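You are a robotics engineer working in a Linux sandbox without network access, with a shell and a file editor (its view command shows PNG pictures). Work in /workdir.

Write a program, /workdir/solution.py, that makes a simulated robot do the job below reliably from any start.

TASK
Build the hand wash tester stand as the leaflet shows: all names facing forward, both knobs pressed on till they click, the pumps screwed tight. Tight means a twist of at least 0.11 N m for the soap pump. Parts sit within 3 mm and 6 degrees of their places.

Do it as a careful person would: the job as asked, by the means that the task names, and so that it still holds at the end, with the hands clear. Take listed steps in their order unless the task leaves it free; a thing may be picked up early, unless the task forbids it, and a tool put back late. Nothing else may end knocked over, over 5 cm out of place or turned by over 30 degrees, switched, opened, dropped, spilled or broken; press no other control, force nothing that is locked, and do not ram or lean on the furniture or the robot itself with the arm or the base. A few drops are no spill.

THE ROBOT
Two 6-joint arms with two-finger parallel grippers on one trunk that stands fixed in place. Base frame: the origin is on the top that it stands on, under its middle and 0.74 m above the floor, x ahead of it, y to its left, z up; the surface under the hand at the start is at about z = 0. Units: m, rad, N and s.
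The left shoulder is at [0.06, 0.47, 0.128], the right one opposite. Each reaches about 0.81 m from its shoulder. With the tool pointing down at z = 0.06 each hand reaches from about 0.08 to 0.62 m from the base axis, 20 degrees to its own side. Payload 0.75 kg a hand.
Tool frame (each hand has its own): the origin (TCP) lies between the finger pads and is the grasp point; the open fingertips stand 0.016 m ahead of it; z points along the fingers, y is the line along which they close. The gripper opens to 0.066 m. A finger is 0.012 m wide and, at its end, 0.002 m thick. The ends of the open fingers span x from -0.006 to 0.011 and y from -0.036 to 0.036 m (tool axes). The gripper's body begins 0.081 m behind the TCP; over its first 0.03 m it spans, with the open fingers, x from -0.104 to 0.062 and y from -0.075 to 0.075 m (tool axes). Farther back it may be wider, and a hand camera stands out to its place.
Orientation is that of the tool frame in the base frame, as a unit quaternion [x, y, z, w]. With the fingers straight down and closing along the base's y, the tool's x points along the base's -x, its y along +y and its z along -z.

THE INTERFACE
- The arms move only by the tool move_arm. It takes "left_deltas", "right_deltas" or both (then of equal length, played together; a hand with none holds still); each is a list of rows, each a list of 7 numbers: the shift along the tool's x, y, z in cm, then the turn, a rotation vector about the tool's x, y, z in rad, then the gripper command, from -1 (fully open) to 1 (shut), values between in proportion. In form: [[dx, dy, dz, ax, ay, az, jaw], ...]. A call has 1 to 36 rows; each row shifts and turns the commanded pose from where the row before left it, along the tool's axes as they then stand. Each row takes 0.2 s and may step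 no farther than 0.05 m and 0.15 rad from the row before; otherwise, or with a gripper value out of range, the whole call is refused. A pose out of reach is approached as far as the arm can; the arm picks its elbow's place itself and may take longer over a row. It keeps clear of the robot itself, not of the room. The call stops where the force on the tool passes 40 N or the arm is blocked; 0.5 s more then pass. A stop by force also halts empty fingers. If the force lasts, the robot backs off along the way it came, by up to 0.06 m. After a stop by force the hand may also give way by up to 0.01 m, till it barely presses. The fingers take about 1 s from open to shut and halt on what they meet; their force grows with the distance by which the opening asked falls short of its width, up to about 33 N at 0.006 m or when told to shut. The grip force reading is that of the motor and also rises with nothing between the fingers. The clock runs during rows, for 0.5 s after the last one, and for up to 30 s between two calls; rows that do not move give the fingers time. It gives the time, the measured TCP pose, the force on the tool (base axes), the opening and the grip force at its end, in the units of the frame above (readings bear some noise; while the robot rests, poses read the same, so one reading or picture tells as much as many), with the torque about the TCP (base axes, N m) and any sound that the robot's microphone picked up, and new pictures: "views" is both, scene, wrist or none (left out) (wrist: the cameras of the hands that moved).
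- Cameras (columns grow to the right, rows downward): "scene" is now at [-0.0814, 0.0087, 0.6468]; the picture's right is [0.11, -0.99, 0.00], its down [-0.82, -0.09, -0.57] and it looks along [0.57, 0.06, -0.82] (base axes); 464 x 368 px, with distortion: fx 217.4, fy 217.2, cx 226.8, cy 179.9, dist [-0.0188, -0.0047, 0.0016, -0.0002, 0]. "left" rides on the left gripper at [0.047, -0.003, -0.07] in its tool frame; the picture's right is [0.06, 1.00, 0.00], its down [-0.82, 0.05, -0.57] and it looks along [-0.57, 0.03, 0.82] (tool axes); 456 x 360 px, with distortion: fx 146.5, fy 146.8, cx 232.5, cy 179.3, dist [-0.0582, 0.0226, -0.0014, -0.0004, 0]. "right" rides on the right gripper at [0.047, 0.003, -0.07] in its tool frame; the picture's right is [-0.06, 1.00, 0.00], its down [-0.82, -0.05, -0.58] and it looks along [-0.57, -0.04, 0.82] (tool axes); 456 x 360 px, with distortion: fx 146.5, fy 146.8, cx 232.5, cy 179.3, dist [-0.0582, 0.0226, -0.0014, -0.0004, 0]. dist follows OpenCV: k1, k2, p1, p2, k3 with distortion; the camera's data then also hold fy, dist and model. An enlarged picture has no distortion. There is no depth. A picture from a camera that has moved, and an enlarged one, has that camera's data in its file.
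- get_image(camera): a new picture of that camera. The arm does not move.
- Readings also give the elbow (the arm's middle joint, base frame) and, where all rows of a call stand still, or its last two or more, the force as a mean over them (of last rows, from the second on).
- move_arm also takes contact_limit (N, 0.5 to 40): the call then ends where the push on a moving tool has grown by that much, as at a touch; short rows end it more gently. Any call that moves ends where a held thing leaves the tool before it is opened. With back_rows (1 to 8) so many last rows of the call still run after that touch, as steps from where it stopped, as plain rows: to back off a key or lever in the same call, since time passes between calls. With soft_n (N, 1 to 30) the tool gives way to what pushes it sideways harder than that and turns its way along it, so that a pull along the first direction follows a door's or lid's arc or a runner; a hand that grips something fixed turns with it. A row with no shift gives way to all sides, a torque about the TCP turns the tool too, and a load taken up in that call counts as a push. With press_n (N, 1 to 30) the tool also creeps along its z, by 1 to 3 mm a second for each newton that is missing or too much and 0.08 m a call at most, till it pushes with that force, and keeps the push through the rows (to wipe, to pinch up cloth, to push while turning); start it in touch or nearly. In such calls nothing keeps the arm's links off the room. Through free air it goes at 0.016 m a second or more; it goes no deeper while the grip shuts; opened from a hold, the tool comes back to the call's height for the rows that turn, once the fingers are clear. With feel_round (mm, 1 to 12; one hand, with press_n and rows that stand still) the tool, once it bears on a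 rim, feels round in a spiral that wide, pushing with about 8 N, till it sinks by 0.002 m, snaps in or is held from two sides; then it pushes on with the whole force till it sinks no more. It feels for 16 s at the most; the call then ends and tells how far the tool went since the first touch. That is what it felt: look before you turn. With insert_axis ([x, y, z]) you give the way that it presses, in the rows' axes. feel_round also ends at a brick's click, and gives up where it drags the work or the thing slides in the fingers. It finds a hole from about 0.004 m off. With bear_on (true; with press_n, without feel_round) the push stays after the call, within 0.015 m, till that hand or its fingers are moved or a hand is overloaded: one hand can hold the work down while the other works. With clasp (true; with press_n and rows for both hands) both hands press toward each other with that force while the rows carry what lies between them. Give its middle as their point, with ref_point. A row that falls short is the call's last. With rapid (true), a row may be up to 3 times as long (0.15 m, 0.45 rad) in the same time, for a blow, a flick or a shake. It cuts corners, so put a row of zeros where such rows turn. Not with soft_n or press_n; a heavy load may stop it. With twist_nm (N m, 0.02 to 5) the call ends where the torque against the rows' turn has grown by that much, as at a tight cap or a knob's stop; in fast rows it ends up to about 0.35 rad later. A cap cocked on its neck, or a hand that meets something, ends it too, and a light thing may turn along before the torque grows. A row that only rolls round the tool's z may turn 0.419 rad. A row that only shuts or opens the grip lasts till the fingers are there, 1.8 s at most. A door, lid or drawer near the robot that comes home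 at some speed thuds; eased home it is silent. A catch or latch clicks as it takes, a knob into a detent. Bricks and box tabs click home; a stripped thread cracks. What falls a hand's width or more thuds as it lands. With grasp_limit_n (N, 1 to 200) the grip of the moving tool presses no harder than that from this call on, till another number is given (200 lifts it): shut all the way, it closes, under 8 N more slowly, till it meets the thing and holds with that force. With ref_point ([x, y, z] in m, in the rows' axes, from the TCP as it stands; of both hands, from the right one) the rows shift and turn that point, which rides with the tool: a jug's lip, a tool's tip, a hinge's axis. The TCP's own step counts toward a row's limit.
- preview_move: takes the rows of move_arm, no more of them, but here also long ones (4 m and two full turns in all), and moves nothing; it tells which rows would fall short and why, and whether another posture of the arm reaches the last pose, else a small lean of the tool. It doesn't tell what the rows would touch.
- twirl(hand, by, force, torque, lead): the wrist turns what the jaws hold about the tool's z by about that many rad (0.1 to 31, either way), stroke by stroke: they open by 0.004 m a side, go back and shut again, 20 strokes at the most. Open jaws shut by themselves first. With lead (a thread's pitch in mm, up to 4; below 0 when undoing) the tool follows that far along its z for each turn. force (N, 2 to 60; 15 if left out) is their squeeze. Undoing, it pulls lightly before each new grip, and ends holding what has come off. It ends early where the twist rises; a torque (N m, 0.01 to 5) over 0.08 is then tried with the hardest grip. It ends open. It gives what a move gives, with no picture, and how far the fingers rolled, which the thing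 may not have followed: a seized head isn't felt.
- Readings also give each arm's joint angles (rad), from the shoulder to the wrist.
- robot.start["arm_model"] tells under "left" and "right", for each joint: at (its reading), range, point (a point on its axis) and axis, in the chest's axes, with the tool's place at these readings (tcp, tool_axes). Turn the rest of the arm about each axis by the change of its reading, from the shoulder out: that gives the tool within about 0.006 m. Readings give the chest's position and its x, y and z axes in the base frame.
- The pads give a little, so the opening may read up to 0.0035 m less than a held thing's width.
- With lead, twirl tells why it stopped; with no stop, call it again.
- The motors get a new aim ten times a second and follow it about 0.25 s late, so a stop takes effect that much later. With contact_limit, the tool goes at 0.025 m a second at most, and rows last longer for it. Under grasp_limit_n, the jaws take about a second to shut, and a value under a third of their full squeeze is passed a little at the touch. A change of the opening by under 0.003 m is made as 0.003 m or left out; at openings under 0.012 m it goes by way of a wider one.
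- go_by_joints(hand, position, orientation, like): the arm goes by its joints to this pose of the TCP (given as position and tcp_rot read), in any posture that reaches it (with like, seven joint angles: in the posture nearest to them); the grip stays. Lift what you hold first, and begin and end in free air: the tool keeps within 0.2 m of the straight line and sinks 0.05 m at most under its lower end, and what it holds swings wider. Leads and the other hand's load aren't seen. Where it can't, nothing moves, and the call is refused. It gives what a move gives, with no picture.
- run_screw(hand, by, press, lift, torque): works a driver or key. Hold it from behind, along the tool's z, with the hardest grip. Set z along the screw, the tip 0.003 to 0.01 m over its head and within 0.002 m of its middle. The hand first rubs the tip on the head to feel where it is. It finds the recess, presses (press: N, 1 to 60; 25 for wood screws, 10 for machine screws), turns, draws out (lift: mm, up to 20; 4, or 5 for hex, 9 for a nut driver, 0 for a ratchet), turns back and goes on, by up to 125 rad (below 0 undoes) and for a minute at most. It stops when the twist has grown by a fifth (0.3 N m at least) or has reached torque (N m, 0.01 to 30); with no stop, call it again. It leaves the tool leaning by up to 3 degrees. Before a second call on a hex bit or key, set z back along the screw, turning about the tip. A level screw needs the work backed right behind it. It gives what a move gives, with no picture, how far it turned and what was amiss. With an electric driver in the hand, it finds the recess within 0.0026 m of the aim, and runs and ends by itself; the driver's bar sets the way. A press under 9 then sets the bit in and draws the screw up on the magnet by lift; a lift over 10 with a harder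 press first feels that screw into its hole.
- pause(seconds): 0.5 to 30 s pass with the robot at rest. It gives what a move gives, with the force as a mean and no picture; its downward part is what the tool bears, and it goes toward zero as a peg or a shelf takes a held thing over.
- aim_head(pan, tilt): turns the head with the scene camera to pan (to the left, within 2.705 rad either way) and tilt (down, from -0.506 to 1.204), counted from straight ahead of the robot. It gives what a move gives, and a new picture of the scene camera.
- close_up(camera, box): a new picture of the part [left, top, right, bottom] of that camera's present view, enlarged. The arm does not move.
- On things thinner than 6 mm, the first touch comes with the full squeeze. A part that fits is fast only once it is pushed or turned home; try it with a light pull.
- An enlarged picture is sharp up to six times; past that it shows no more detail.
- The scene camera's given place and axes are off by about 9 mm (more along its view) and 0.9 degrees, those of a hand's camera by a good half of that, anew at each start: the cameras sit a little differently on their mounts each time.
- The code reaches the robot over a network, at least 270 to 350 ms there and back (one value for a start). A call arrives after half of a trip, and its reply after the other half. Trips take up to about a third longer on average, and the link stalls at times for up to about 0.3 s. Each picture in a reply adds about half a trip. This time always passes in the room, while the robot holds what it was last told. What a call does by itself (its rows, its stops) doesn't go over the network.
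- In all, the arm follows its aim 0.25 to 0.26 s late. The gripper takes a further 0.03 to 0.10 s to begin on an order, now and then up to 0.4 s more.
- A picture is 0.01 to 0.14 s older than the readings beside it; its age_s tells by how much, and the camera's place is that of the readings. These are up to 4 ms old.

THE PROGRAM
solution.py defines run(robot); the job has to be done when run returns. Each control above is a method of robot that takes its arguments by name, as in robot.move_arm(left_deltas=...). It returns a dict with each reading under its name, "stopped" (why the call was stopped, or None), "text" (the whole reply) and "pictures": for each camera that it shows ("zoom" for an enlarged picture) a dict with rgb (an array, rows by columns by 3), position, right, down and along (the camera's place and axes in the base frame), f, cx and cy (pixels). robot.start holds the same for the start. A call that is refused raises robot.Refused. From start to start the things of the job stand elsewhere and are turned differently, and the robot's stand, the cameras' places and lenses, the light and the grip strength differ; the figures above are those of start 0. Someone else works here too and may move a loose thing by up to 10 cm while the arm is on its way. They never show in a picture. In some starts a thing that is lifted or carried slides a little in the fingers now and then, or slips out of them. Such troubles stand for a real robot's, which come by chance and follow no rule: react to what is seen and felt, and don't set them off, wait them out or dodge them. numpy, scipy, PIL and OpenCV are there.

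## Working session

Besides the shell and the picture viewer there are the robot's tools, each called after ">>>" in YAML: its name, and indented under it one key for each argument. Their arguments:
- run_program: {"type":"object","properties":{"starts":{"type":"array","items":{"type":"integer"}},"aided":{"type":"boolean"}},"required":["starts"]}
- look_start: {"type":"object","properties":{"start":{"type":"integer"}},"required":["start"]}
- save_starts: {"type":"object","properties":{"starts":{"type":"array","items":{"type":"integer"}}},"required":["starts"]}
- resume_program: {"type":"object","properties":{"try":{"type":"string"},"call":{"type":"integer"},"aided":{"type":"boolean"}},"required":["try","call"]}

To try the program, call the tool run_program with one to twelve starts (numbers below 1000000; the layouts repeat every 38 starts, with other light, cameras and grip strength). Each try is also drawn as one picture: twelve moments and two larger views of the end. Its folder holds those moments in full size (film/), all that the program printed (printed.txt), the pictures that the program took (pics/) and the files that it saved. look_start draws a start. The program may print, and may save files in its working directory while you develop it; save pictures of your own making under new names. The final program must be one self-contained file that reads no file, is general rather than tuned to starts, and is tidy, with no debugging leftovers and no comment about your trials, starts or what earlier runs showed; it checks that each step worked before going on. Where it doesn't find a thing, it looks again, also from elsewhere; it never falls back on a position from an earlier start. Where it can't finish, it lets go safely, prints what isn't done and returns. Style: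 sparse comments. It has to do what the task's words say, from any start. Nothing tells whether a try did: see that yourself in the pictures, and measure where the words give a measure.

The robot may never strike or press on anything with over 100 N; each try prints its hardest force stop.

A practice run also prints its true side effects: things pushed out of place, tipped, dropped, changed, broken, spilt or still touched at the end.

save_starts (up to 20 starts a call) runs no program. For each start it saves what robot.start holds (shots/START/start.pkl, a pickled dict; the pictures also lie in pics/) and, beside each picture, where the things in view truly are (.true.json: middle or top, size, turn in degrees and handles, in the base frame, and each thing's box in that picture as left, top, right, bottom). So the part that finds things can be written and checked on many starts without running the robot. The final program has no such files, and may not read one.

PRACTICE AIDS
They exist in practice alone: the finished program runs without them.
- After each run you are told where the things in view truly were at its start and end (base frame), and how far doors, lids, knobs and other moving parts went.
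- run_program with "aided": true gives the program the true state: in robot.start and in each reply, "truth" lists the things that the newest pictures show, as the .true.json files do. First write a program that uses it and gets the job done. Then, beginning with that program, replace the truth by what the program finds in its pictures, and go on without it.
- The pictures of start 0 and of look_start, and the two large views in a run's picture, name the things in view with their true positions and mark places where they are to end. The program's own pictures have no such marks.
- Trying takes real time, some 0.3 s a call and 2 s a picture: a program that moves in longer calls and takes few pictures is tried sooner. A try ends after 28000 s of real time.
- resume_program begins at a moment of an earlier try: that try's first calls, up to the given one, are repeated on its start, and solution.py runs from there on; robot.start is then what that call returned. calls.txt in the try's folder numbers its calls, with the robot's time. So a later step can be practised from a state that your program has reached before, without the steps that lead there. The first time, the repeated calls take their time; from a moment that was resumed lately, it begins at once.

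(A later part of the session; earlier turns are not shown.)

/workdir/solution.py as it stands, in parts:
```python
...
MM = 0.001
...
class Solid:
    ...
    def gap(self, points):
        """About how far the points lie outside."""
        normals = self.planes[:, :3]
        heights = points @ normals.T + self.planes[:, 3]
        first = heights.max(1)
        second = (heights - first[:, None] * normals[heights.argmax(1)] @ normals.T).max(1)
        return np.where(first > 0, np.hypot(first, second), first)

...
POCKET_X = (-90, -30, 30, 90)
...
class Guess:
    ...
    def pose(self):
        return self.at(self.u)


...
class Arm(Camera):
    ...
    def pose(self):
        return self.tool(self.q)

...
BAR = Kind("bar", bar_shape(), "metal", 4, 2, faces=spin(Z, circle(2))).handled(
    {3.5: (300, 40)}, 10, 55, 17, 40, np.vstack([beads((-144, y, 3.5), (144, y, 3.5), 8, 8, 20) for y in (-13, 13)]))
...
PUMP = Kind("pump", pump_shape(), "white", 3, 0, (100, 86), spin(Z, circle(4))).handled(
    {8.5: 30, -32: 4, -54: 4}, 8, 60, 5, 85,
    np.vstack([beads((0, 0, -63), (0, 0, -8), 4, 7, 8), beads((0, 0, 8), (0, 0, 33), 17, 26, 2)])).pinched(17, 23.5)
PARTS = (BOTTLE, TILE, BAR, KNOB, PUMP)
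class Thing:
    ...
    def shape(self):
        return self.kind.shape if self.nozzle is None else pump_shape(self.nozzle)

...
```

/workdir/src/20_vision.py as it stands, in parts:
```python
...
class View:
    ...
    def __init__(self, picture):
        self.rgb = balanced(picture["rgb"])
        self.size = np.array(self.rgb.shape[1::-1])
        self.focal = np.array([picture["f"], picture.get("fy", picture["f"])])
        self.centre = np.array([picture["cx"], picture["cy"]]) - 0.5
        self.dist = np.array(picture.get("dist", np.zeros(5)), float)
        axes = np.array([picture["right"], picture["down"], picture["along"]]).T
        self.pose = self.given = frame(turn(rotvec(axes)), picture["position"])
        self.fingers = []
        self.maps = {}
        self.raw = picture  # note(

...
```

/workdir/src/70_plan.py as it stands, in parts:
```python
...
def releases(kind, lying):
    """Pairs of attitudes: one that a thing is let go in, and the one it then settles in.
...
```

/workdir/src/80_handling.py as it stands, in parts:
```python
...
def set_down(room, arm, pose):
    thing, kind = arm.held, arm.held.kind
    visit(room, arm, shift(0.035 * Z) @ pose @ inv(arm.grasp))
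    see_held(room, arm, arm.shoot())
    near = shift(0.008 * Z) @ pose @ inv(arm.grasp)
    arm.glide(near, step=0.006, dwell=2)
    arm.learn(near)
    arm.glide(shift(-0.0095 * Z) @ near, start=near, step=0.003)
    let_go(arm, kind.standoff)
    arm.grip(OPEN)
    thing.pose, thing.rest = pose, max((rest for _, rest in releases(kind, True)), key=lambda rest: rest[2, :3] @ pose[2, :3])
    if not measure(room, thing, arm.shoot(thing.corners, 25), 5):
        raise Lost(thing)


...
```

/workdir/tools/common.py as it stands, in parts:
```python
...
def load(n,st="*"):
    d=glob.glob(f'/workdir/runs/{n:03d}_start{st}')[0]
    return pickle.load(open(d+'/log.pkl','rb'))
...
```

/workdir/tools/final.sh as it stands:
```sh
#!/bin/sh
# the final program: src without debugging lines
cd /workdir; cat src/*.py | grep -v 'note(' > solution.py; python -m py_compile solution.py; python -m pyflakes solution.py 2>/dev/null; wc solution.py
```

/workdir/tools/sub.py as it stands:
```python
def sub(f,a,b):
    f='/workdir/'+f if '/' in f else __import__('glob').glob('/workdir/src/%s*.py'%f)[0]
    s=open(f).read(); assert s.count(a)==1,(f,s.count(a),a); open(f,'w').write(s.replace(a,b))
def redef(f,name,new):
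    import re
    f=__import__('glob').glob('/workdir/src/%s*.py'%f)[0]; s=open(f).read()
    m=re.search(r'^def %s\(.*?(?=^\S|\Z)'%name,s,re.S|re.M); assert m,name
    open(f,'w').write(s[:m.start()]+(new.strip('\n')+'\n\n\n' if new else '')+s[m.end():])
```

```bash
cd /workdir && sh tools/final.sh && python tools/unused.py; cat > /tmp/smoke.py <<'E'
import numpy as np
exec(open('/workdir/solution.py').read())
for kind in PARTS:
    r = releases(kind, True); r0 = releases(kind, False)
    centre = {PUMP: kind.holds[0], BAR: kind.middle + POCKET_X[1] * MM * X}.get(kind, kind.middle)
    print(kind.name if hasattr(kind,'name') else kind, len(r), len(r0), min(float(s.gap(centre[None])[0]) for s in kind.shape.solids), [np.round(rest[2,:3],2).tolist() for _,rest in r][:12])
E
python /tmp/smoke.py; grep -n 'checkpoint\|finale\|note' solution.py | head; awk 'length>125' solution.py | wc -l
```

```text
  2443  14642 116543 solution.py
unused names {'_'}
undefined set() unused imports set()
attrs never read set()
long Counter({120: 21})
bottle 5 1 -0.021 [[0.0, 0.0, 1.0], [0.0, 1.0, 0.0], [1.0, 0.0, 0.0], [0.0, -1.0, 0.0], [-1.0, -0.0, 0.0]]
tile 12 6 -0.006 [[0.0, 0.0, 1.0], [0.0, 0.0, 1.0], [0.0, 0.0, 1.0], [0.0, 0.0, -1.0], [0.0, 0.0, -1.0], [0.0, 0.0, -1.0], [-0.0, 1.0, -0.0], [-0.0, 1.0, -0.0], [-0.0, 1.0, -0.0], [0.0, -1.0, -0.0], [0.0, -1.0, -0.0], [0.0, -1.0, -0.0]]
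bar 1 1 -0.0035 [[0.0, 0.0, 1.0]]
knob 2 1 -0.005999999999999998 [[0.0, 0.0, 1.0], [0.0, 1.0, 0.0]]
pump 8 4 -0.0085 [[0.0, 0.98, -0.17], [0.98, 0.0, -0.17], [0.0, -0.98, -0.17], [-0.98, -0.0, -0.17], [0.0, 1.0, 0.07], [1.0, 0.0, 0.07], [0.0, -1.0, 0.07], [-1.0, -0.0, 0.07]]
1
```

```bash
cd /workdir && python - <<'E'
exec(open('/workdir/tools/sub.py').read())
sub('80','''    thing.pose, thing.rest = pose, max((rest for _, rest in releases(kind, True)), key=lambda rest: rest[2, :3] @ pose[2, :3])
''','''    rests = [rest for _, rest in releases(kind, True)]
    thing.pose, thing.rest = pose, max(rests, key=lambda rest: rest[2, :3] @ pose[2, :3])
''')
E
sh tools/final.sh && python tools/unused.py && cp solution.py bak/final_060.py && cp -r src bak/src_060 && awk 'length>125' solution.py | wc -l
```

```text
  2444  14645 116561 solution.py
unused names {'_'}
undefined set() unused imports set()
attrs never read set()
long Counter({120: 20})
0
```

>>> run_program:
  starts: [600,601]

```text
start 600: the program ran to its end; ended at 2045 s after 774 calls; force stops 0; side effects: none; picture: runs/060_start600/film.png
truly, at the start (base frame, m): tester base middle [0.322, -0.022, 0.048], turned -86.0 degrees; pink tester bottle middle [0.619, 0.274, 0.047], turned 24.0 degrees; pink scent tile middle [0.224, 0.142, 0.015], turned -28.0 degrees; yellow tester bottle middle [0.115, 0.092, 0.047], turned 126.0 degrees; yellow scent tile middle [0.066, 0.192, 0.015], turned 56.0 degrees; green tester bottle middle [0.132, 0.347, 0.047], turned 76.0 degrees; green scent tile middle [0.374, 0.39, 0.015], turned 5.0 degrees; purple tester bottle middle [0.371, 0.334, 0.047], turned -51.0 degrees; purple scent tile middle [0.46, 0.303, 0.015], turned -66.0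 degrees; locking bar middle [0.434, 0.016, 0.015], turned -87.0 degrees; soap pump middle [0.206, 0.022, 0.019], turned 121.0 degrees; soap pump middle [0.19, -0.222, 0.019], turned 30.0 degrees; soap pump middle [0.248, -0.328, 0.019], turned 130.0 degrees; soap pump middle [0.487, -0.335, 0.019], turned -74.0 degrees; locking knob middle [0.124, 0.025, 0.009], turned -31.0 degrees; locking knob middle [0.395, -0.356, 0.009], turned 56.0 degrees
truly, at the end (base frame, m): tester base middle [0.32, -0.023, 0.048], turned -87.0 degrees; pink tester bottle middle [0.331, 0.068, 0.055], turned -87.0 degrees; pink scent tile middle [0.28, 0.065, 0.031], turned -87.0 degrees; yellow tester bottle middle [0.334, 0.008, 0.055], turned -87.0 degrees; yellow scent tile middle [0.283, 0.005, 0.031], turned -87.0 degrees; green tester bottle middle [0.337, -0.052, 0.055], turned -88.0 degrees; green scent tile middle [0.287, -0.055, 0.031], turned -87.0 degrees; purple tester bottle middle [0.34, -0.112, 0.055], turned -87.0 degrees; purple scent tile middle [0.29, -0.114, 0.031], turned -87.0 degrees; locking bar middle [0.336, -0.023, 0.082], turned -87.0 degrees; soap pump middle [0.335, -0.113, 0.077], turned -84.0 degrees; soap pump middle [0.325, 0.067, 0.077], turned -85.0 degrees; soap pump middle [0.329, 0.007, 0.077], turned -85.0 degrees; soap pump middle [0.332, -0.052, 0.077], turned -92.0 degrees; locking knob middle [0.328, 0.114, 0.095], turned 138.0 degrees; locking knob middle [0.343, -0.158, 0.095], turned -179.0 degrees
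pump: the pump needs another grasp
The stand is built.

start 601: the program ran to its end; ended at 3321 s after 1217 calls; force stops 1, the hardest at 40 N; side effects: none; picture: runs/060_start601/film.png
truly, at the start (base frame, m): tester base middle [0.281, -0.031, 0.048], turned -94.0 degrees; pink tester bottle middle [0.114, 0.213, 0.047], turned 105.0 degrees; pink scent tile middle [0.456, 0.406, 0.015], turned -11.0 degrees; yellow tester bottle middle [0.256, 0.232, 0.047], turned -96.0 degrees; yellow scent tile middle [0.057, 0.232, 0.015], turned -75.0 degrees; green tester bottle middle [0.418, 0.203, 0.047], turned 102.0 degrees; green scent tile middle [0.08, 0.052, 0.015], turned 143.0 degrees; purple tester bottle middle [0.345, 0.26, 0.047], turned -87.0 degrees; purple scent tile middle [0.443, 0.307, 0.015], turned -99.0 degrees; locking bar middle [0.408, 0.0, 0.015], turned -91.0 degrees; soap pump middle [0.083, -0.255, 0.019], turned -52.0 degrees; soap pump middle [0.47, -0.247, 0.019], turned 132.0 degrees; soap pump middle [0.186, -0.25, 0.019], turned 48.0 degrees; soap pump middle [0.331, -0.386, 0.019], turned 158.0 degrees; locking knob middle [0.589, -0.324, 0.009], turned -69.0 degrees; locking knob middle [0.261, -0.373, 0.009], turned 27.0 degrees
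truly, at the end (base frame, m): tester base middle [0.219, -0.061, 0.048], turned -96.0 degrees; pink tester bottle middle [0.245, 0.027, 0.055], turned -96.0 degrees; pink scent tile middle [0.194, 0.032, 0.031], turned -97.0 degrees; yellow tester bottle middle [0.239, -0.033, 0.055], turned -97.0 degrees; yellow scent tile middle [0.188, -0.027, 0.031], turned -96.0 degrees; green tester bottle middle [0.232, -0.093, 0.055], turned -97.0 degrees; green scent tile middle [0.181, -0.087, 0.031], turned -96.0 degrees; purple tester bottle middle [0.226, -0.152, 0.055], turned -96.0 degrees; purple scent tile middle [0.175, -0.147, 0.031], turned -96.0 degrees; locking bar middle [0.236, -0.062, 0.082], turned -96.0 degrees; soap pump middle [0.22, -0.152, 0.077], turned -95.0 degrees; soap pump middle [0.227, -0.092, 0.077], turned -94.0 degrees; soap pump middle [0.233, -0.032, 0.077], turned -95.0 degrees; soap pump middle [0.239, 0.027, 0.077], turned -91.0 degrees; locking knob middle [0.221, -0.198, 0.095], turned 13.0 degrees; locking knob middle [0.25, 0.073, 0.095], turned -68.0 degrees
base: the hands' pictures of the base don't agree
bar: stopped in row 4 (right hand): the held thing left the tool; the commanded pose is now the measured one
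pump: the pump doesn't come off its thread
base: the pink tile sits badly
pink tile: the fingers missed the pink tile
pink tile: no hand can move the pink tile
pink tile: no hand can move the pink tile
pink tile: stopped in row 1 (left hand): the force on the tool passed its limit at 40 N (the readings are from after the stop); the commanded pose is now the measured one
pink tile: no hand can move the pink tile
base: the yellow tile sits badly
yellow tile: no hand can move the yellow tile
yellow tile: no hand can move the yellow tile
yellow tile: no hand can move the yellow tile
yellow tile: the yellow tile has slid in the fingers
base: the green tile sits badly
green tile: no hand can move the green tile
green tile: no hand can move the green tile
green tile: no hand can move the green tile
green tile: the green tile has slid in the fingers
green tile: the green tile isn't where it was
The stand is built.
```

```bash
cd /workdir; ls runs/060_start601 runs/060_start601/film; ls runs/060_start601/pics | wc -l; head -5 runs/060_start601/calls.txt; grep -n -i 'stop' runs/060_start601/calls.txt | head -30
```

```text
runs/060_start601:
calls.txt
film
film.png
pics
printed.txt
solution.py

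runs/060_start601/film:
00_0s.png
01_275s.png
02_849s.png
03_1188s.png
04_1719s.png
05_2286s.png
06_2587s.png
07_2730s.png
08_2908s.png
09_3009s.png
10_3254s.png
11_3321s.png
848
1 0.9 s go_by_joints
2 1.9 s go_by_joints
3 5.8 s move_arm
4 8.9 s move_arm
5 10.3 s aim_head
```

View /workdir/runs/060_start601/film.png

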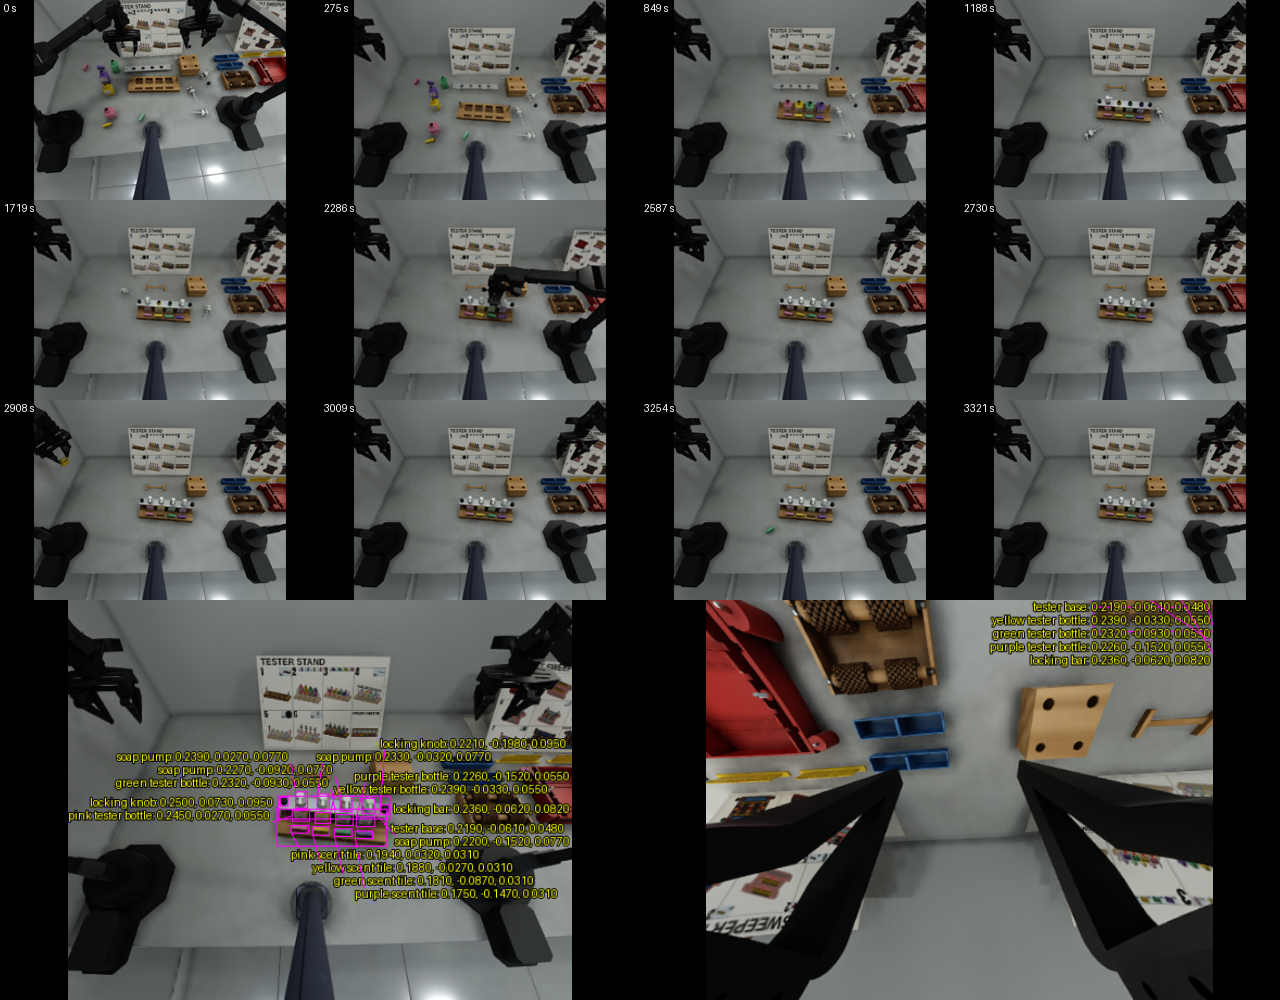

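```bash
cd /workdir && awk '$2>2380 && $2<2800' runs/060_start601/calls.txt | awk '{printf "%s:%s:%s  ", $1,$2,$4}' | fold -w 200; echo; ls runs/060_start601/pics | grep png | awk -F_ '$1>=290' | tr '\n' ' ' | fold -w 200; echo; cat tools/grid.py; cat src/40_room.py
```

```text
891:2381.7:move_arm  892:2382.0:get_image  893:2384.4:go_by_joints  894:2385.4:go_by_joints  895:2385.8:get_image  896:2388.3:go_by_joints  897:2389.3:go_by_joints  898:2389.7:get_image  899:2390.5:cl
ose_up  900:2391.0:close_up  901:2391.4:close_up  902:2391.9:close_up  903:2392.4:close_up  904:2392.9:close_up  905:2419.5:close_up  906:2424.8:move_arm  907:2425.1:close_up  908:2432.4:move_arm  909
:2436.6:move_arm  910:2437.0:close_up  911:2446.0:close_up  912:2450.7:move_arm  913:2455.6:move_arm  914:2455.9:close_up  915:2463.4:move_arm  916:2467.2:move_arm  917:2467.6:close_up  918:2482.8:clo
se_up  919:2487.1:move_arm  920:2491.9:move_arm  921:2492.2:close_up  922:2498.9:move_arm  923:2506.9:move_arm  924:2509.8:move_arm  925:2510.1:close_up  926:2519.6:move_arm  927:2523.5:move_arm  928:
2523.8:close_up  929:2527.4:move_arm  930:2529.2:move_arm  931:2530.4:move_arm  932:2531.4:go_by_joints  933:2533.0:move_arm  934:2534.8:move_arm  935:2536.6:move_arm  936:2537.7:go_by_joints  937:254
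2.9:move_arm  938:2543.2:get_image  939:2558.7:move_arm  940:2562.1:move_arm  941:2564.0:move_arm  942:2566.8:move_arm  943:2569.6:move_arm  944:2572.4:move_arm  945:2573.4:go_by_joints  946:2575.7:mo
ve_arm  947:2576.7:go_by_joints  948:2578.6:move_arm  949:2580.4:move_arm  950:2581.4:go_by_joints  951:2586.6:move_arm  952:2586.9:get_image  953:2587.8:close_up  954:2588.3:close_up  955:2588.8:clos
e_up  956:2589.3:close_up  957:2589.8:close_up  958:2590.3:close_up  959:2618.7:close_up  960:2623.9:move_arm  961:2624.2:close_up  962:2634.1:move_arm  963:2636.7:move_arm  964:2637.0:close_up  965:2
645.5:move_arm  966:2649.6:move_arm  967:2654.9:move_arm  968:2655.2:close_up  969:2658.8:move_arm  970:2660.6:move_arm  971:2662.3:move_arm  972:2664.3:move_arm  973:2664.6:get_image  974:2668.2:move
_arm  975:2668.4:get_image  976:2671.2:move_arm  977:2671.5:get_image  978:2674.6:move_arm  979:2684.1:move_arm  980:2685.1:go_by_joints  981:2686.8:move_arm  982:2689.0:move_arm  983:2690.6:move_arm 
 984:2690.9:get_image  985:2691.6:close_up  986:2697.1:move_arm  987:2697.4:get_image  988:2698.3:close_up  989:2698.9:get_image  990:2707.5:move_arm  991:2708.7:move_arm  992:2709.1:close_up  993:270
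9.8:close_up  994:2710.3:close_up  995:2711.6:go_by_joints  996:2712.7:go_by_joints  997:2714.5:move_arm  998:2716.3:move_arm  999:2724.4:move_arm  1000:2725.7:move_arm  1001:2726.0:get_image  1002:27
28.2:go_by_joints  1003:2729.2:go_by_joints  1004:2729.6:get_image  1005:2731.8:go_by_joints  1006:2732.9:go_by_joints  1007:2733.2:get_image  1008:2735.4:go_by_joints  1009:2736.5:go_by_joints  1010:
2736.8:get_image  1011:2737.5:close_up  1012:2738.0:close_up  1013:2738.5:close_up  1014:2739.0:close_up  1015:2739.5:close_up  1016:2739.9:close_up  1017:2770.4:close_up  1018:2775.5:move_arm  1019:2
775.9:close_up  1020:2783.9:move_arm  1021:2788.8:move_arm  1022:2789.2:close_up  
1004_scene.png 1005_zoom.png 1006_zoom.png 1007_zoom.png 1008_zoom.png 1009_zoom.png 1010_zoom.png 1011_zoom.png 1013_zoom.png 1016_zoom.png 1020_zoom.png 1025_left.png 1027_left.png 1029_left.png 103
6_left.png 1037_zoom.png 1039_scene.png 1040_zoom.png 1041_scene.png 1044_zoom.png 1045_zoom.png 1046_zoom.png 1053_scene.png 1056_scene.png 1059_scene.png 1062_scene.png 1063_zoom.png 1064_zoom.png 1
065_zoom.png 1066_zoom.png 1067_zoom.png 1068_zoom.png 1069_zoom.png 1071_zoom.png 1074_zoom.png 1075_zoom.png 1078_zoom.png 1081_zoom.png 1082_zoom.png 1085_zoom.png 1087_zoom.png 1090_zoom.png 1096_
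left.png 1098_left.png 1107_scene.png 1108_left.png 1110_left.png 1116_zoom.png 1118_scene.png 1119_zoom.png 1121_zoom.png 1126_left.png 1128_left.png 1130_left.png 1137_left.png 1138_zoom.png 1140_sc
ene.png 1141_zoom.png 1142_scene.png 1144_zoom.png 1145_zoom.png 1146_zoom.png 1147_zoom.png 1153_scene.png 1156_scene.png 1159_scene.png 1162_scene.png 1163_zoom.png 1164_zoom.png 1165_zoom.png 1166_
zoom.png 1167_zoom.png 1168_zoom.png 1169_zoom.png 1171_zoom.png 1173_zoom.png 1174_zoom.png 1176_zoom.png 1178_zoom.png 1181_zoom.png 1186_left.png 1188_left.png 1196_scene.png 1197_left.png 1200_lef
t.png 1206_zoom.png 1212_scene.png 1213_zoom.png 1214_zoom.png 1215_zoom.png 1216_zoom.png 1217_zoom.png 1218_zoom.png 1219_zoom.png 1221_zoom.png 1224_zoom.png 1229_left.png 1231_left.png 1237_zoom.p
ng 1239_scene.png 1240_zoom.png 1242_zoom.png 1247_left.png 1249_left.png 1251_left.png 1258_left.png 1259_zoom.png 1261_scene.png 1262_zoom.png 1263_scene.png 1265_zoom.png 1266_zoom.png 1267_zoom.pn
g 1268_zoom.png 1269_zoom.png 291_scene.png 292_zoom.png 294_zoom.png 299_left.png 301_left.png 303_left.png 311_left.png 312_zoom.png 314_scene.png 315_zoom.png 316_scene.png 318_zoom.png 323_left.pn
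g 325_left.png 327_left.png 335_left.png 336_zoom.png 338_scene.png 339_zoom.png 340_scene.png 342_zoom.png 347_right.png 349_right.png 351_right.png 358_right.png 359_zoom.png 362_scene.png 363_zoom.
png 364_scene.png 366_zoom.png 371_right.png 373_right.png 375_right.png 382_right.png 383_zoom.png 386_scene.png 387_zoom.png 388_scene.png 390_zoom.png 395_right.png 403_scene.png 404_zoom.png 405_z
oom.png 406_zoom.png 407_zoom.png 408_zoom.png 409_zoom.png 410_zoom.png 412_zoom.png 416_zoom.png 421_right.png 423_right.png 425_right.png 432_right.png 433_zoom.png 435_scene.png 436_scene.png 438_
zoom.png 443_right.png 445_right.png 447_right.png 456_scene.png 458_zoom.png 463_right.png 465_right.png 467_right.png 479_scene.png 481_zoom.png 486_right.png 489_right.png 495_zoom.png 498_scene.pn
g 499_zoom.png 501_zoom.png 506_right.png 508_right.png 510_right.png 519_scene.png 521_left.png 522_zoom.png 536_left.png 537_zoom.png 549_left.png 550_zoom.png 563_left.png 564_zoom.png 579_left.png
 580_zoom.png 582_scene.png 584_zoom.png 589_right.png 591_right.png 597_zoom.png 599_scene.png 600_zoom.png 602_zoom.png 607_right.png 609_right.png 615_zoom.png 617_scene.png 618_zoom.png 621_zoom.p
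ng 626_left.png 629_left.png 631_left.png 633_left.png 635_left.png 643_scene.png 645_right.png 646_zoom.png 660_right.png 661_zoom.png 673_right.png 674_zoom.png 686_right.png 687_zoom.png 702_right.
png 703_zoom.png 706_scene.png 708_zoom.png 713_right.png 715_right.png 717_right.png 725_scene.png 727_right.png 728_zoom.png 745_right.png 746_zoom.png 759_scene.png 761_right.png 762_zoom.png 776_r
ight.png 777_zoom.png 788_right.png 789_zoom.png 802_right.png 803_zoom.png 818_right.png 819_zoom.png 821_scene.png 823_zoom.png 828_left.png 830_left.png 836_zoom.png 838_scene.png 839_zoom.png 841_
zoom.png 846_right.png 848_right.png 850_right.png 861_scene.png 863_right.png 864_zoom.png 878_right.png 879_zoom.png 890_right.png 891_zoom.png 904_right.png 905_zoom.png 920_right.png 921_zoom.png 
923_scene.png 925_zoom.png 926_zoom.png 932_scene.png 934_zoom.png 943_scene.png 946_scene.png 949_scene.png 950_zoom.png 951_zoom.png 952_zoom.png 953_zoom.png 954_zoom.png 955_zoom.png 956_zoom.png 
958_zoom.png 961_zoom.png 962_zoom.png 965_zoom.png 968_zoom.png 969_zoom.png 972_zoom.png 976_zoom.png 980_zoom.png 990_scene.png 
import cv2,numpy as np,glob,sys
run=sys.argv[1]; ns=[int(x) for x in sys.argv[2].split(',')] if len(sys.argv)>2 else None
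fs=sorted(glob.glob('/workdir/runs/%s/fits/*.jpg'%run))
fs=[f for f in fs if ns is None or int(f[-7:-4]) in ns]
ims=[cv2.resize(cv2.imread(f),(380,300)) for f in fs[:16]]
ims+= [0*ims[0]]*(-len(ims)%4)
cv2.imwrite('/workdir/view/a.png',np.vstack([np.hstack(ims[i:i+4]) for i in range(0,len(ims),4)]))
# ---------------------------------------------------------------- keeping clear

WALL_Y, WALL_X, CRUISE = 0.572, 0.745, 0.12
FIXTURES = [  # the robot's own foot, trunk, head and shoulders, and the space beside the work area
    Shape(9).drum(52, 0, 45).solids[0],
    block((-0.03, -0.03, 0), (0.03, 0.03, 0.8)),
    block((-0.16, -0.07, 0.55), (0.03, 0.07, 0.8)),
    *[Shape(9).drum(118, 0, 80, at=(60, y)).solids[0] for y in (-470, 470)],
    block((0.17, -1.0, 0), (0.52, -0.462, 0.05)),
    block((0.5, -1.0, 0), (0.75, -0.6, 0.3)),
]
UNSEEN = [block((0, -0.45, 0), (0.7, 0.5, 0.11)),  # kept out of till the table has been surveyed
          Solid([(x, y, z) for y in (-0.3, 0.33) for x, z in ((0.49, 0), (0.64, 0.28), (0.75, 0.28), (0.75, 0))])]
TABLE = np.array([(0.02, -0.47), (0.68, 0.52)])


def clearance(balls, obstacles, cap=0.05, floor=True):
    """The least gap, for each set of balls, to the table, the walls and the obstacles."""
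    centres, radii = balls[..., :3], balls[..., 3]
    gaps = np.minimum(WALL_Y - centres[..., 1], WALL_X - centres[..., 0])
    gaps = np.minimum((np.minimum(gaps, centres[..., 2] + 0.003) if floor else gaps) - radii, cap)
    for solid, pose in obstacles:
        corners = carry(pose, solid.corners)
        low, high = corners.min(0), corners.max(0)
        near = centres[..., 2] < high[2] + radii + cap
        for axis in (0, 1):
            near &= np.abs(centres[..., axis] - (low[axis] + high[axis]) / 2) < (high[axis] - low[axis]) / 2 + radii + cap
        if near.any():
            gaps[near] = np.minimum(gaps[near], solid.gap(carry(inv(pose), centres[near])) - radii[near])
    return gaps.min(-1)


def ramp(arm, a, b, pace=1.0):
    """Evenly spaced joint angles from a to b, one for each row of a move."""
    probe = arm.tool(np.linspace(a, b, 9))
    length = norm(np.diff(probe[:, :3, 3], axis=0), axis=1).max() * 8
    angle = norm(rotvec((inv(probe[:-1]) @ probe[1:])[:, :3, :3]), axis=1).max() * 8
    n = int(max(length / 0.04, angle / 0.135, np.abs(b - a).max() / 0.18) / pace) + 1
    return np.linspace(a, b, n + 1)[1:]


class Room:
    """The robot, the things on its table, and free ways between them."""

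    def __init__(self, robot):
        self.link = Link(robot)
        self.head = Camera(self.link, "scene")
        self.arms = [Arm(self.link, "left"), Arm(self.link, "right")]
        self.things, self.unseen = make_things(), UNSEEN
        self.base, self.picture, self.ready = self.things[0], None, False

    def all(self, kind):
        return [thing for thing in self.things if thing.kind is kind]

    def other(self, arm):
        return self.arms[arm is self.arms[0]]

    @property
    def bearer(self):
        return next((arm for arm in self.arms if arm.held), None)

    def put_base(self, pose):
        self.base.pose = pose
        for thing in self.things:
            if thing.placed:
                thing.pose = None if pose is None else pose @ thing.seat

    def screens(self, *ignored):
        return [(solid, thing.pose) for thing in self.things if thing.pose is not None and thing not in ignored
                for solid in thing.shape.solids]

    def obstacles(self, *ignored):
        return [(solid, np.eye(4)) for solid in FIXTURES + self.unseen] + self.screens(*ignored)

    @staticmethod
    def moving_balls(arm, path):
        balls = arm.balls(path, max(arm.opening, arm.jaw))
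        if arm.held:
            balls = np.concatenate([balls, place_balls(arm.tool(path) @ arm.grasp, arm.held.kind.balls)], -2)
        return balls

    def transit_gap(self, arm, path):
        balls, other = self.moving_balls(arm, path), self.other(arm)
        theirs = other.balls(other.q, other.opening)[::2]
        apart = norm(balls[:, ::2, None, :3] - theirs[:, :3], axis=-1) - balls[:, ::2, None, 3] - theirs[:, 3]
        return np.minimum(clearance(balls, self.obstacles(arm.held)), apart.min((1, 2)) - 0.02)

    def route(self, arm, goal, margin):
        start = arm.q
        ends = np.minimum(self.transit_gap(arm, np.array([start, goal])) - 0.003, margin)

        def free(a, b):
            path = ramp(arm, a, b, 0.35)
            along = [np.abs(path - end).max(1) for end in (start, goal)]
            needed = np.minimum(np.minimum(ends[0] + 0.04 * along[0], ends[1] + 0.04 * along[1]), margin)
            return np.all(self.transit_gap(arm, path) >= needed) and tilt(path) < tilt(np.array([start, goal])) + 0.45

        def load_axis(q):
            return (arm.tool(q) @ arm.grasp)[..., :3, 2] if arm.held and arm.held.kind is BOTTLE else Z

        def tilt(path):
            return between(load_axis(path), Z).max()

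        def righted(q):
            tool = arm.tool(q)
            return arm.solve(frame(turn(np.cross(load_axis(q), Z)) @ tool[:3, :3], tool[:3, 3]))

        def raised(q):
            lifts = [shift(h * Z + back * unit(arm.shoulder - arm.tool(q)[:3, 3]) * [1, 1, 0])
                     for h, back in ((0.04, 0), (0.08, 0.01), (0.13, 0.04), (0.18, 0.08))]
            ups = arm.solve(np.array(lifts) @ arm.tool(q))
            return [up for up in ups if arm.leeway(up) > 0 and np.abs(up - q).max() < 1.5 and free(q, up)]

        def detour(q):
            height = self.moving_balls(arm, q)[:, 2].min()
            return height + 3 * far * max(CRUISE - height, 0)

        far = norm((arm.tool(start) - arm.tool(goal))[:2, 3]) > 0.06
        firsts, lasts = [start] + raised(start), [goal] + raised(goal)
        for first, last in sorted(itertools.product(firsts, lasts), key=lambda pair: sum(map(detour, pair))):
            if free(first, last):
                return [first, last, goal]
        rng = np.random.default_rng(0)
        for width in np.linspace(0.1, 0.8, 250):
            first, last = firsts[rng.integers(len(firsts))], lasts[rng.integers(len(lasts))]
            via = righted(first + (last - first) * rng.uniform(0, 1, 6) + rng.normal(0, width, 6) * [0.5, 0.5, 0.7, 1, 1, 1])
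            if arm.leeway(via) > 0 and free(first, via) and free(via, last):
                return [first, via, last, goal]
        raise Failed(f"no free way for the {arm.name} arm")

    def travel(self, arm, pose, margin=0.02):
        stops = [arm.q] + self.route(arm, arm.solve(pose), margin)
        path = np.vstack([ramp(arm, a, b) for a, b in zip(stops, stops[1:]) if (a != b).any()] + stops[-1:])[:-1]
        if len(path) > 2:
            path = np.vstack([path[:-1], path[-1] + np.outer([0.4, 0.1, 0], path[-2] - path[-1])])
        arm.follow(path)

    def park(self, *arms):
        for arm in arms or self.arms:
            attitudes = spin(Z, circle(12)) @ frame(arm.origin[:3, :3]) if arm.held else spin(Y, [np.pi])
            q = arm.solve(shift((0.36, 0.43 * arm.side, 0.29)) @ attitudes)
            ease = np.minimum(np.minimum(arm.leeway(q), 10 * self.transit_gap(arm, q)), 0.3)
            goal = q[np.argmax(ease - 0.03 * np.abs(q - arm.q).max(1))]
            if np.abs(arm.q - goal).max() > 0.15:
                self.travel(arm, arm.tool(goal))
```

```bash
cd /workdir && python - <<'E'
import cv2,numpy as np,json
d='runs/060_start601/pics/'
ns=['923_scene','925_zoom','926_zoom','934_zoom','1045_zoom','1046_zoom','1145_zoom','1146_zoom','1147_zoom','1265_zoom','1266_zoom','1267_zoom']
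ims=[]
for n in ns:
    im=cv2.imread(d+n+'.png'); print(n,im.shape, {k:(np.round(v,3).tolist() if not isinstance(v,str) else v) for k,v in json.load(open(d+n+'.json')).items() if k in('position','along','f')})
    s=min(500/im.shape[1],380/im.shape[0]); im=cv2.resize(im,None,fx=s,fy=s,interpolation=cv2.INTER_AREA)
    c=np.zeros((380,500,3),np.uint8); c[:im.shape[0],:im.shape[1]]=im; cv2.putText(c,n,(5,15),0,0.5,(0,255,255)); ims.append(c)
cv2.imwrite('view/a.png',np.vstack([np.hstack(ims[i:i+3]) for i in range(0,12,3)]))
E
cat src/20_vision.py
```

```text
923_scene (368, 464, 3) {'position': [-0.083, -0.0, 0.644], 'along': [0.54, -0.0, -0.841], 'f': 217.2}
925_zoom (360, 456, 3) {'position': [0.057, -0.082, 0.211], 'along': [0.702, -0.302, -0.645], 'f': 221.4}
926_zoom (360, 456, 3) {'position': [0.057, -0.082, 0.211], 'along': [0.702, -0.302, -0.646], 'f': 665.5}
934_zoom (360, 456, 3) {'position': [0.103, 0.002, 0.154], 'along': [0.818, 0.079, -0.571], 'f': 620.7}
1045_zoom (360, 456, 3) {'position': [0.086, -0.079, 0.217], 'along': [0.135, -0.343, -0.93], 'f': 745.7}
1046_zoom (360, 456, 3) {'position': [0.086, -0.079, 0.217], 'along': [0.135, -0.343, -0.93], 'f': 564.1}
1145_zoom (360, 456, 3) {'position': [0.068, -0.091, 0.223], 'along': [0.801, -0.043, -0.597], 'f': 828.6}
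1146_zoom (360, 456, 3) {'position': [0.068, -0.091, 0.223], 'along': [0.801, -0.042, -0.597], 'f': 836.9}
1147_zoom (360, 456, 3) {'position': [0.068, -0.091, 0.223], 'along': [0.801, -0.042, -0.597], 'f': 840.5}
1265_zoom (360, 456, 3) {'position': [0.088, -0.055, 0.229], 'along': [0.686, -0.274, -0.674], 'f': 243.0}
1266_zoom (360, 456, 3) {'position': [0.088, -0.055, 0.229], 'along': [0.686, -0.274, -0.674], 'f': 735.4}
1267_zoom (360, 456, 3) {'position': [0.088, -0.055, 0.229], 'along': [0.686, -0.274, -0.674], 'f': 747.7}
# ---------------------------------------------------------------- fitting shapes to pictures

HUES = {"wood": (31, 10), "yellow": (50, 8), "green": (141, 30), "purple": (263, 22), "pink": (340, 17)}
REVERSED = {"white": 0.6, "metal": 1}  # worth of an outline where the thing is darker than its ground


def balanced(rgb):
    """The picture scaled so that the grey table top comes out near 1 in each channel."""
    image = rgb.astype(np.float32)
    smooth = cv2.blur(image, (5, 5))[::3, ::3].reshape(-1, 3) + 1
    level = smooth.mean(1)
    cast = smooth / level[:, None]
    grey = (level > 45) & (np.abs(cast[:, 1] - 1.02) < 0.05) & (np.abs(cast[:, 2] - cast[:, 0] - 0.15) < 0.45)
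    if grey.sum() < 50:
        return image / 110
    return image / (np.median(cast[grey], 0) * np.median(level[grey])).astype(np.float32)


class View:
    """A picture with its lens, and the best known pose of its camera."""

    def __init__(self, picture):
        self.rgb = balanced(picture["rgb"])
        self.size = np.array(self.rgb.shape[1::-1])
        self.focal = np.array([picture["f"], picture.get("fy", picture["f"])])
        self.centre = np.array([picture["cx"], picture["cy"]]) - 0.5
        self.dist = np.array(picture.get("dist", np.zeros(5)), float)
        axes = np.array([picture["right"], picture["down"], picture["along"]]).T
        self.pose = self.given = frame(turn(rotvec(axes)), picture["position"])
        self.fingers = []
        self.maps = {}
        self.raw = picture  # note(

    @cached_property
    def soft(self):
        return cv2.GaussianBlur(self.rgb, (0, 0), 1.2)

    @cached_property
    def grain(self):
        """The usual strength of an edge that is nothing but noise."""
        slope = norm(ndimage.gaussian_filter(self.rgb, (1.5, 1, 0), (0, 1, 0)), axis=2)
        return np.percentile(slope[self.soft[..., 1] >= min(0.4, self.soft[..., 1].max())], 35)

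    def pixels(self, local):
        depth = np.maximum(local[..., 2], 1e-3)
        x, y = np.clip(local[..., 0] / depth, -4, 4), np.clip(local[..., 1] / depth, -4, 4)
        if self.dist.any():
            k1, k2, p1, p2, _ = self.dist
            r = x * x + y * y
            k = 1 + r * (k1 + k2 * r)
            x, y = x * k + 2 * p1 * x * y + p2 * (r + 2 * x * x), y * k + p1 * (r + 2 * y * y) + 2 * p2 * x * y
        return np.stack([x, y], -1) * self.focal + self.centre

    def project(self, points):
        return self.pixels(carry(inv(self.pose), points))

    def inside(self, uv, margin=2):
        return np.all((uv >= margin) & (uv <= self.size - 1 - margin), -1)

    def tone(self, name):
        """How much each pixel looks like the named material, from 0 to about 1."""
        if name not in self.maps:
            smooth = cv2.GaussianBlur(self.rgb, (0, 0), 0.9)
            hue, saturation, value = cv2.split(cv2.cvtColor(smooth + 0.02, cv2.COLOR_RGB2HSV))
            if name in HUES:
                middle, width = HUES[name]
                tone = np.exp(-(((hue - middle + 180) % 360 - 180) / width) ** 4)
                tone *= np.clip(saturation / 0.2 - 0.6, 0, 1) * np.clip(value / 0.12 - 0.8, 0, 1)
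                if name == "wood":
                    bright = np.percentile(value[tone > 0.5], 80) if (tone > 0.5).any() else 1
                    tone *= np.minimum(value / bright, 1.2)
            elif name == "black":
                tone = np.clip((0.7 - value) / 0.45, 0, 1.3)
            else:
                tone = smooth.min(2) * np.clip(2 - saturation / 0.2, 0, 1)
            self.maps[name] = tone.astype(np.float32)
        return self.maps[name]


def sample(image, uv):
    uv = uv.astype(np.float32)
    return cv2.remap(image, uv[..., 0], uv[..., 1], cv2.INTER_LINEAR, borderMode=cv2.BORDER_REPLICATE)


def hidden(points, eyes, screens):
    """Which lines of sight are cut by one of the (solid, pose) pairs."""
    points, eyes = np.broadcast_arrays(np.atleast_2d(points), eyes)
    rays, cut = unit(eyes - points), np.zeros(len(points), bool)
    for solid, pose in screens:
        to_centre = carry(pose, solid.centre) - points
        near = np.sum(to_centre ** 2, 1) - np.sum(to_centre * rays, 1) ** 2 < (solid.radius + MM) ** 2
        if near.any():
            cut[near] |= solid.hides(carry(inv(pose), points[near]), carry(inv(pose), eyes[near]), MM)
    return cut


class Guess:
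    """A pose that may be off by about `spread` (three shifts, three turns) along `axes`."""

    def __init__(self, pose, spread=(0,) * 6, pivot=None, axes=np.eye(3)):
        self.start = pose
        self.pivot = pose[:3, 3] if pivot is None else pivot
        self.spread = np.kron(np.eye(2), axes) * np.multiply(spread, [MM] * 3 + [DEG] * 3)
        self.u = np.zeros(6)
        self.covariance = self.spread @ self.spread.T

    def at(self, u):
        return nudge(self.start, u @ self.spread.T, self.pivot)

    @property
    def pose(self):
        return self.at(self.u)


class Sight:
    """One shape as one view shows it. `screens` are (solid, pose) pairs that may hide it."""

    def __init__(self, view, shape, tone, thing, camera=None, screens=()):
        self.view, self.shape, self.tone, self.thing = view, shape, view.tone(tone), thing
        self.coloured, self.reversed = tone in COLOURS, REVERSED.get(tone, -1)
        self.camera = camera or Guess(view.pose)
        self.screens = list(screens)
        self.share = self.count = self.cover = 0
        self.tone_name = tone  # note(

    def pixels(self, points, thing=None, camera=None):
        thing = self.thing.pose if thing is None else thing
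        camera = self.camera.pose if camera is None else camera
        return self.view.pixels(carry(inv(camera) @ thing, points))

    def varied(self, points, guess, u):
        pose = guess.at(u)
        return self.pixels(points, pose if guess is self.thing else None, pose if guess is self.camera else None)

    def shows(self, points):
        thing, camera = self.thing.pose, self.camera.pose
        screens = self.screens + [(solid, camera @ pose) for solid, pose in self.view.fingers]
        return (self.view.inside(self.pixels(points)) & (carry(inv(camera) @ thing, points)[:, 2] > 0.01)
                & ~hidden(carry(thing, points), camera[:3, 3], screens))

    def choose(self):
        """Picks the edge samples that should be visible."""
        index, points, out, outline = self.shape.seen_from(carry(inv(self.thing.pose), self.camera.pose[:3, 3]))
        keep = self.shows(points)
        self.cover = keep.sum() / max(len(keep), 1)
        uv = self.pixels(points)
        tangent = self.pixels(points + 0.2 * MM * self.shape.along[index]) - uv
        if keep.any():  # thin out the edges that look short
            keep &= norm(tangent, axis=1) > index * 0.618 % 1 * 0.8 * np.median(norm(tangent[keep], axis=1))
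        self.index, self.points, self.outline = index[keep], points[keep], outline[keep]
        self.uv, self.tangent = uv[keep], unit(tangent[keep])
        self.normal = self.tangent[:, ::-1] * [1, -1]
        outward = np.sum((self.pixels(self.points + MM * out[keep]) - self.uv) * self.normal, 1)
        self.normal[outward < 0] *= -1
        self.scale = np.abs(outward) + 1e-6
        return len(self.index) >= 6

    def contrast(self, uv, blur):
        """How well the outline, placed at uv, parts the shape's material from the rest."""
        tone = cv2.GaussianBlur(self.tone, (0, 0), blur)
        uv, step = uv[:, self.outline], self.normal[self.outline] * (blur + 1)
        rise = sample(tone, uv - step) - sample(tone, uv + step)
        if self.reversed > 0:
            step = step[:, ::-1] * [1, -1]
            rise = 2 * (np.maximum(rise, -self.reversed * rise) - np.abs(sample(tone, uv - step) - sample(tone, uv + step)))
        return np.tanh(rise * self.view.inside(uv) / 0.3).sum(1) / max(self.outline.sum(), 1)

    def seek(self, guess, grain, draws=1200):
        """Coarse search over one guess; `grain` is the size of the shape's features in mm."""
        rng = np.random.default_rng(0)
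        best, width, score = guess.u[None], 1.3, [0]
        for blur in (1, 0.7, 0.5, 0.3):
            if not self.choose() or not self.outline.any():
                return 0
            tries = best[rng.integers(len(best), size=draws)] + rng.normal(0, width, (draws, 6))
            tries[:len(best)] = best
            score = self.contrast(self.varied(self.points, guess, tries), max(0.8, blur * grain * np.median(self.scale)))
            best = tries[np.argsort(0.002 * np.sum(tries ** 2, 1) - score)[:8]]
            guess.u, width, draws = best[0], width * (0.25 if blur == 1 else 0.5), 400
        return max(score)

    def aligned(self, uv):
        """Whether the picture's edges at uv, a row for each sample, run the way that the shape's do."""
        across, along = (norm(sample(self.view.soft, uv + d[:, None]) - sample(self.view.soft, uv - d[:, None]), axis=2)
                         for d in (self.normal, self.tangent))
        return np.clip(2.5 - 4 * along / (across + 0.01), 0, 1)

    def match(self, reach):
        """Finds the picture's edge within `reach` mm of each sample."""
        if not self.choose():
            self.found, self.weight, self.edges = self.uv, np.zeros(len(self.uv)), np.full((len(self.uv), 1), np.inf)
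            return
        span = np.clip(reach * self.scale, 2.5, 30)
        steps = np.arange(-int(span.max()) - 4, int(span.max()) + 5)
        line = self.uv[:, None] + steps[:, None] * self.normal[:, None]
        side = (self.tangent * np.clip(self.scale * self.shape.step / 5, 0.5, 2)[:, None])[:, None]
        colour = sum(sample(self.view.rgb, line + k * side) for k in range(-2, 3)) / 5
        if self.coloured:
            light = colour[:, len(steps) // 2 - 4:len(steps) // 2].mean((1, 2), keepdims=True)
            colour = (colour - 0.9 * self.outline[:, None, None] * colour.mean(2, keepdims=True)) / (0.08 + 0.5 * light)
        tone = sum(sample(self.tone, line + k * side) for k in (-1.5, 0, 1.5)) / 3
        strength = norm(ndimage.gaussian_filter1d(colour, 1.0, axis=1, order=1), axis=2)
        before, here, after = strength[:, 2:-4], strength[:, 3:-3], strength[:, 4:-2]
        inner, outer = tone[:, :-6], tone[:, 6:]
        crease = 2 * np.minimum(inner, outer) - 1 if self.coloured else inner + outer
        fitting = np.where(self.outline[:, None], (inner - outer) / 0.3, crease).clip(max(self.reversed, 0), 1)
        quality = np.minimum(here / 0.04, 1 + here) * fitting * ((here >= before) & (here > after))
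        if self.reversed > 0:
            quality *= self.aligned(line[:, 3:-3]) * (here > 5 * self.view.grain)
        places = steps[3:-3] + np.clip(0.5 * (before - after) / np.minimum(before - 2 * here + after, -1e-9), -0.5, 0.5)
        best = np.arange(len(line)), np.argmax(quality * np.maximum(1 - 0.6 * (places / span[:, None]) ** 2, 0), 1)
        self.found = self.uv + places[best][:, None] * self.normal
        self.weight = np.clip(quality[best] * 1.5 - 0.1, 0, 1) * np.where(self.outline, 1, 0.3)
        self.edges = np.where(quality > np.where(self.outline, 0.14, 0.29)[:, None], places - places[best][:, None], np.inf)

    def misses(self, uv):
        return np.sum((uv - self.found) * self.normal, -1)


def fit(sights, reaches=(3, 2, 1.2, 0.8)):
    """Moves all guesses till the shapes' edges lie on those in the pictures."""
    guesses = list({id(g): g for s in sights for g in (s.thing, s.camera) if g.spread.any()}.values())
    size = 6 * len(guesses)
    for reach in reaches:
        for sight in sights:
            sight.match(reach)
        for strictness in (1, 0.6, 0.4):
            hessian, slope = np.eye(size), np.concatenate([g.u for g in guesses])
            for sight in sights:
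                miss = sight.misses(sight.pixels(sight.points))
                jacobian = np.zeros((size, len(miss)))
                for i, g in enumerate(guesses):
                    if g is sight.thing or g is sight.camera:
                        moved = sight.varied(sight.points, g, g.u + 1e-3 * np.eye(6))
                        jacobian[6 * i:6 * i + 6] = (sight.misses(moved) - miss) / 1e-3
                tolerance = np.maximum(strictness * reach * sight.scale, 0.6)
                weight = sight.weight / (1 + (miss / tolerance) ** 2) ** 2 / (1 + (0.5 * sight.scale) ** 2)
                hessian += (jacobian * weight) @ jacobian.T
                slope += jacobian @ (weight * miss)
            for g, step in zip(guesses, np.linalg.solve(hessian, slope).reshape(-1, 6)):
                g.u = g.u - step
    covariance = inv(hessian)
    for i, g in enumerate(guesses):
        g.covariance = g.spread @ covariance[6 * i:6 * i + 6, 6 * i:6 * i + 6] @ g.spread.T
    for sight in sights:
        miss = np.abs(sight.misses(sight.pixels(sight.points))[:, None] - sight.edges).min(1)
        sight.good = miss < np.maximum(1.0, 0.6 * sight.scale)
        sight.count = np.sum(sight.good & sight.outline)
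        sight.share = sight.count / max(sight.outline.sum(), 1)
        sight.score = (sight.count + sight.good.sum()) / max(sight.outline.sum() + len(miss), 1)


def fit_from_many(sight, tries=16):
    """The best of several fits: from the sight's guess as it stands, then from others within its spread."""
    rng, fits = np.random.default_rng(0), []
    for k in range(tries):
        trial = copy(sight)
        trial.thing = copy(sight.thing)
        if k:
            trial.thing.u = rng.uniform(-1, 1, 6) * min(k - 1, 1 + k / tries)
        fit([trial])
        fits.append(trial)
        if trial.score > 0.86:
            break
    return max(fits, key=lambda trial: trial.score - 0.006 * np.sum(trial.thing.u ** 2))
```

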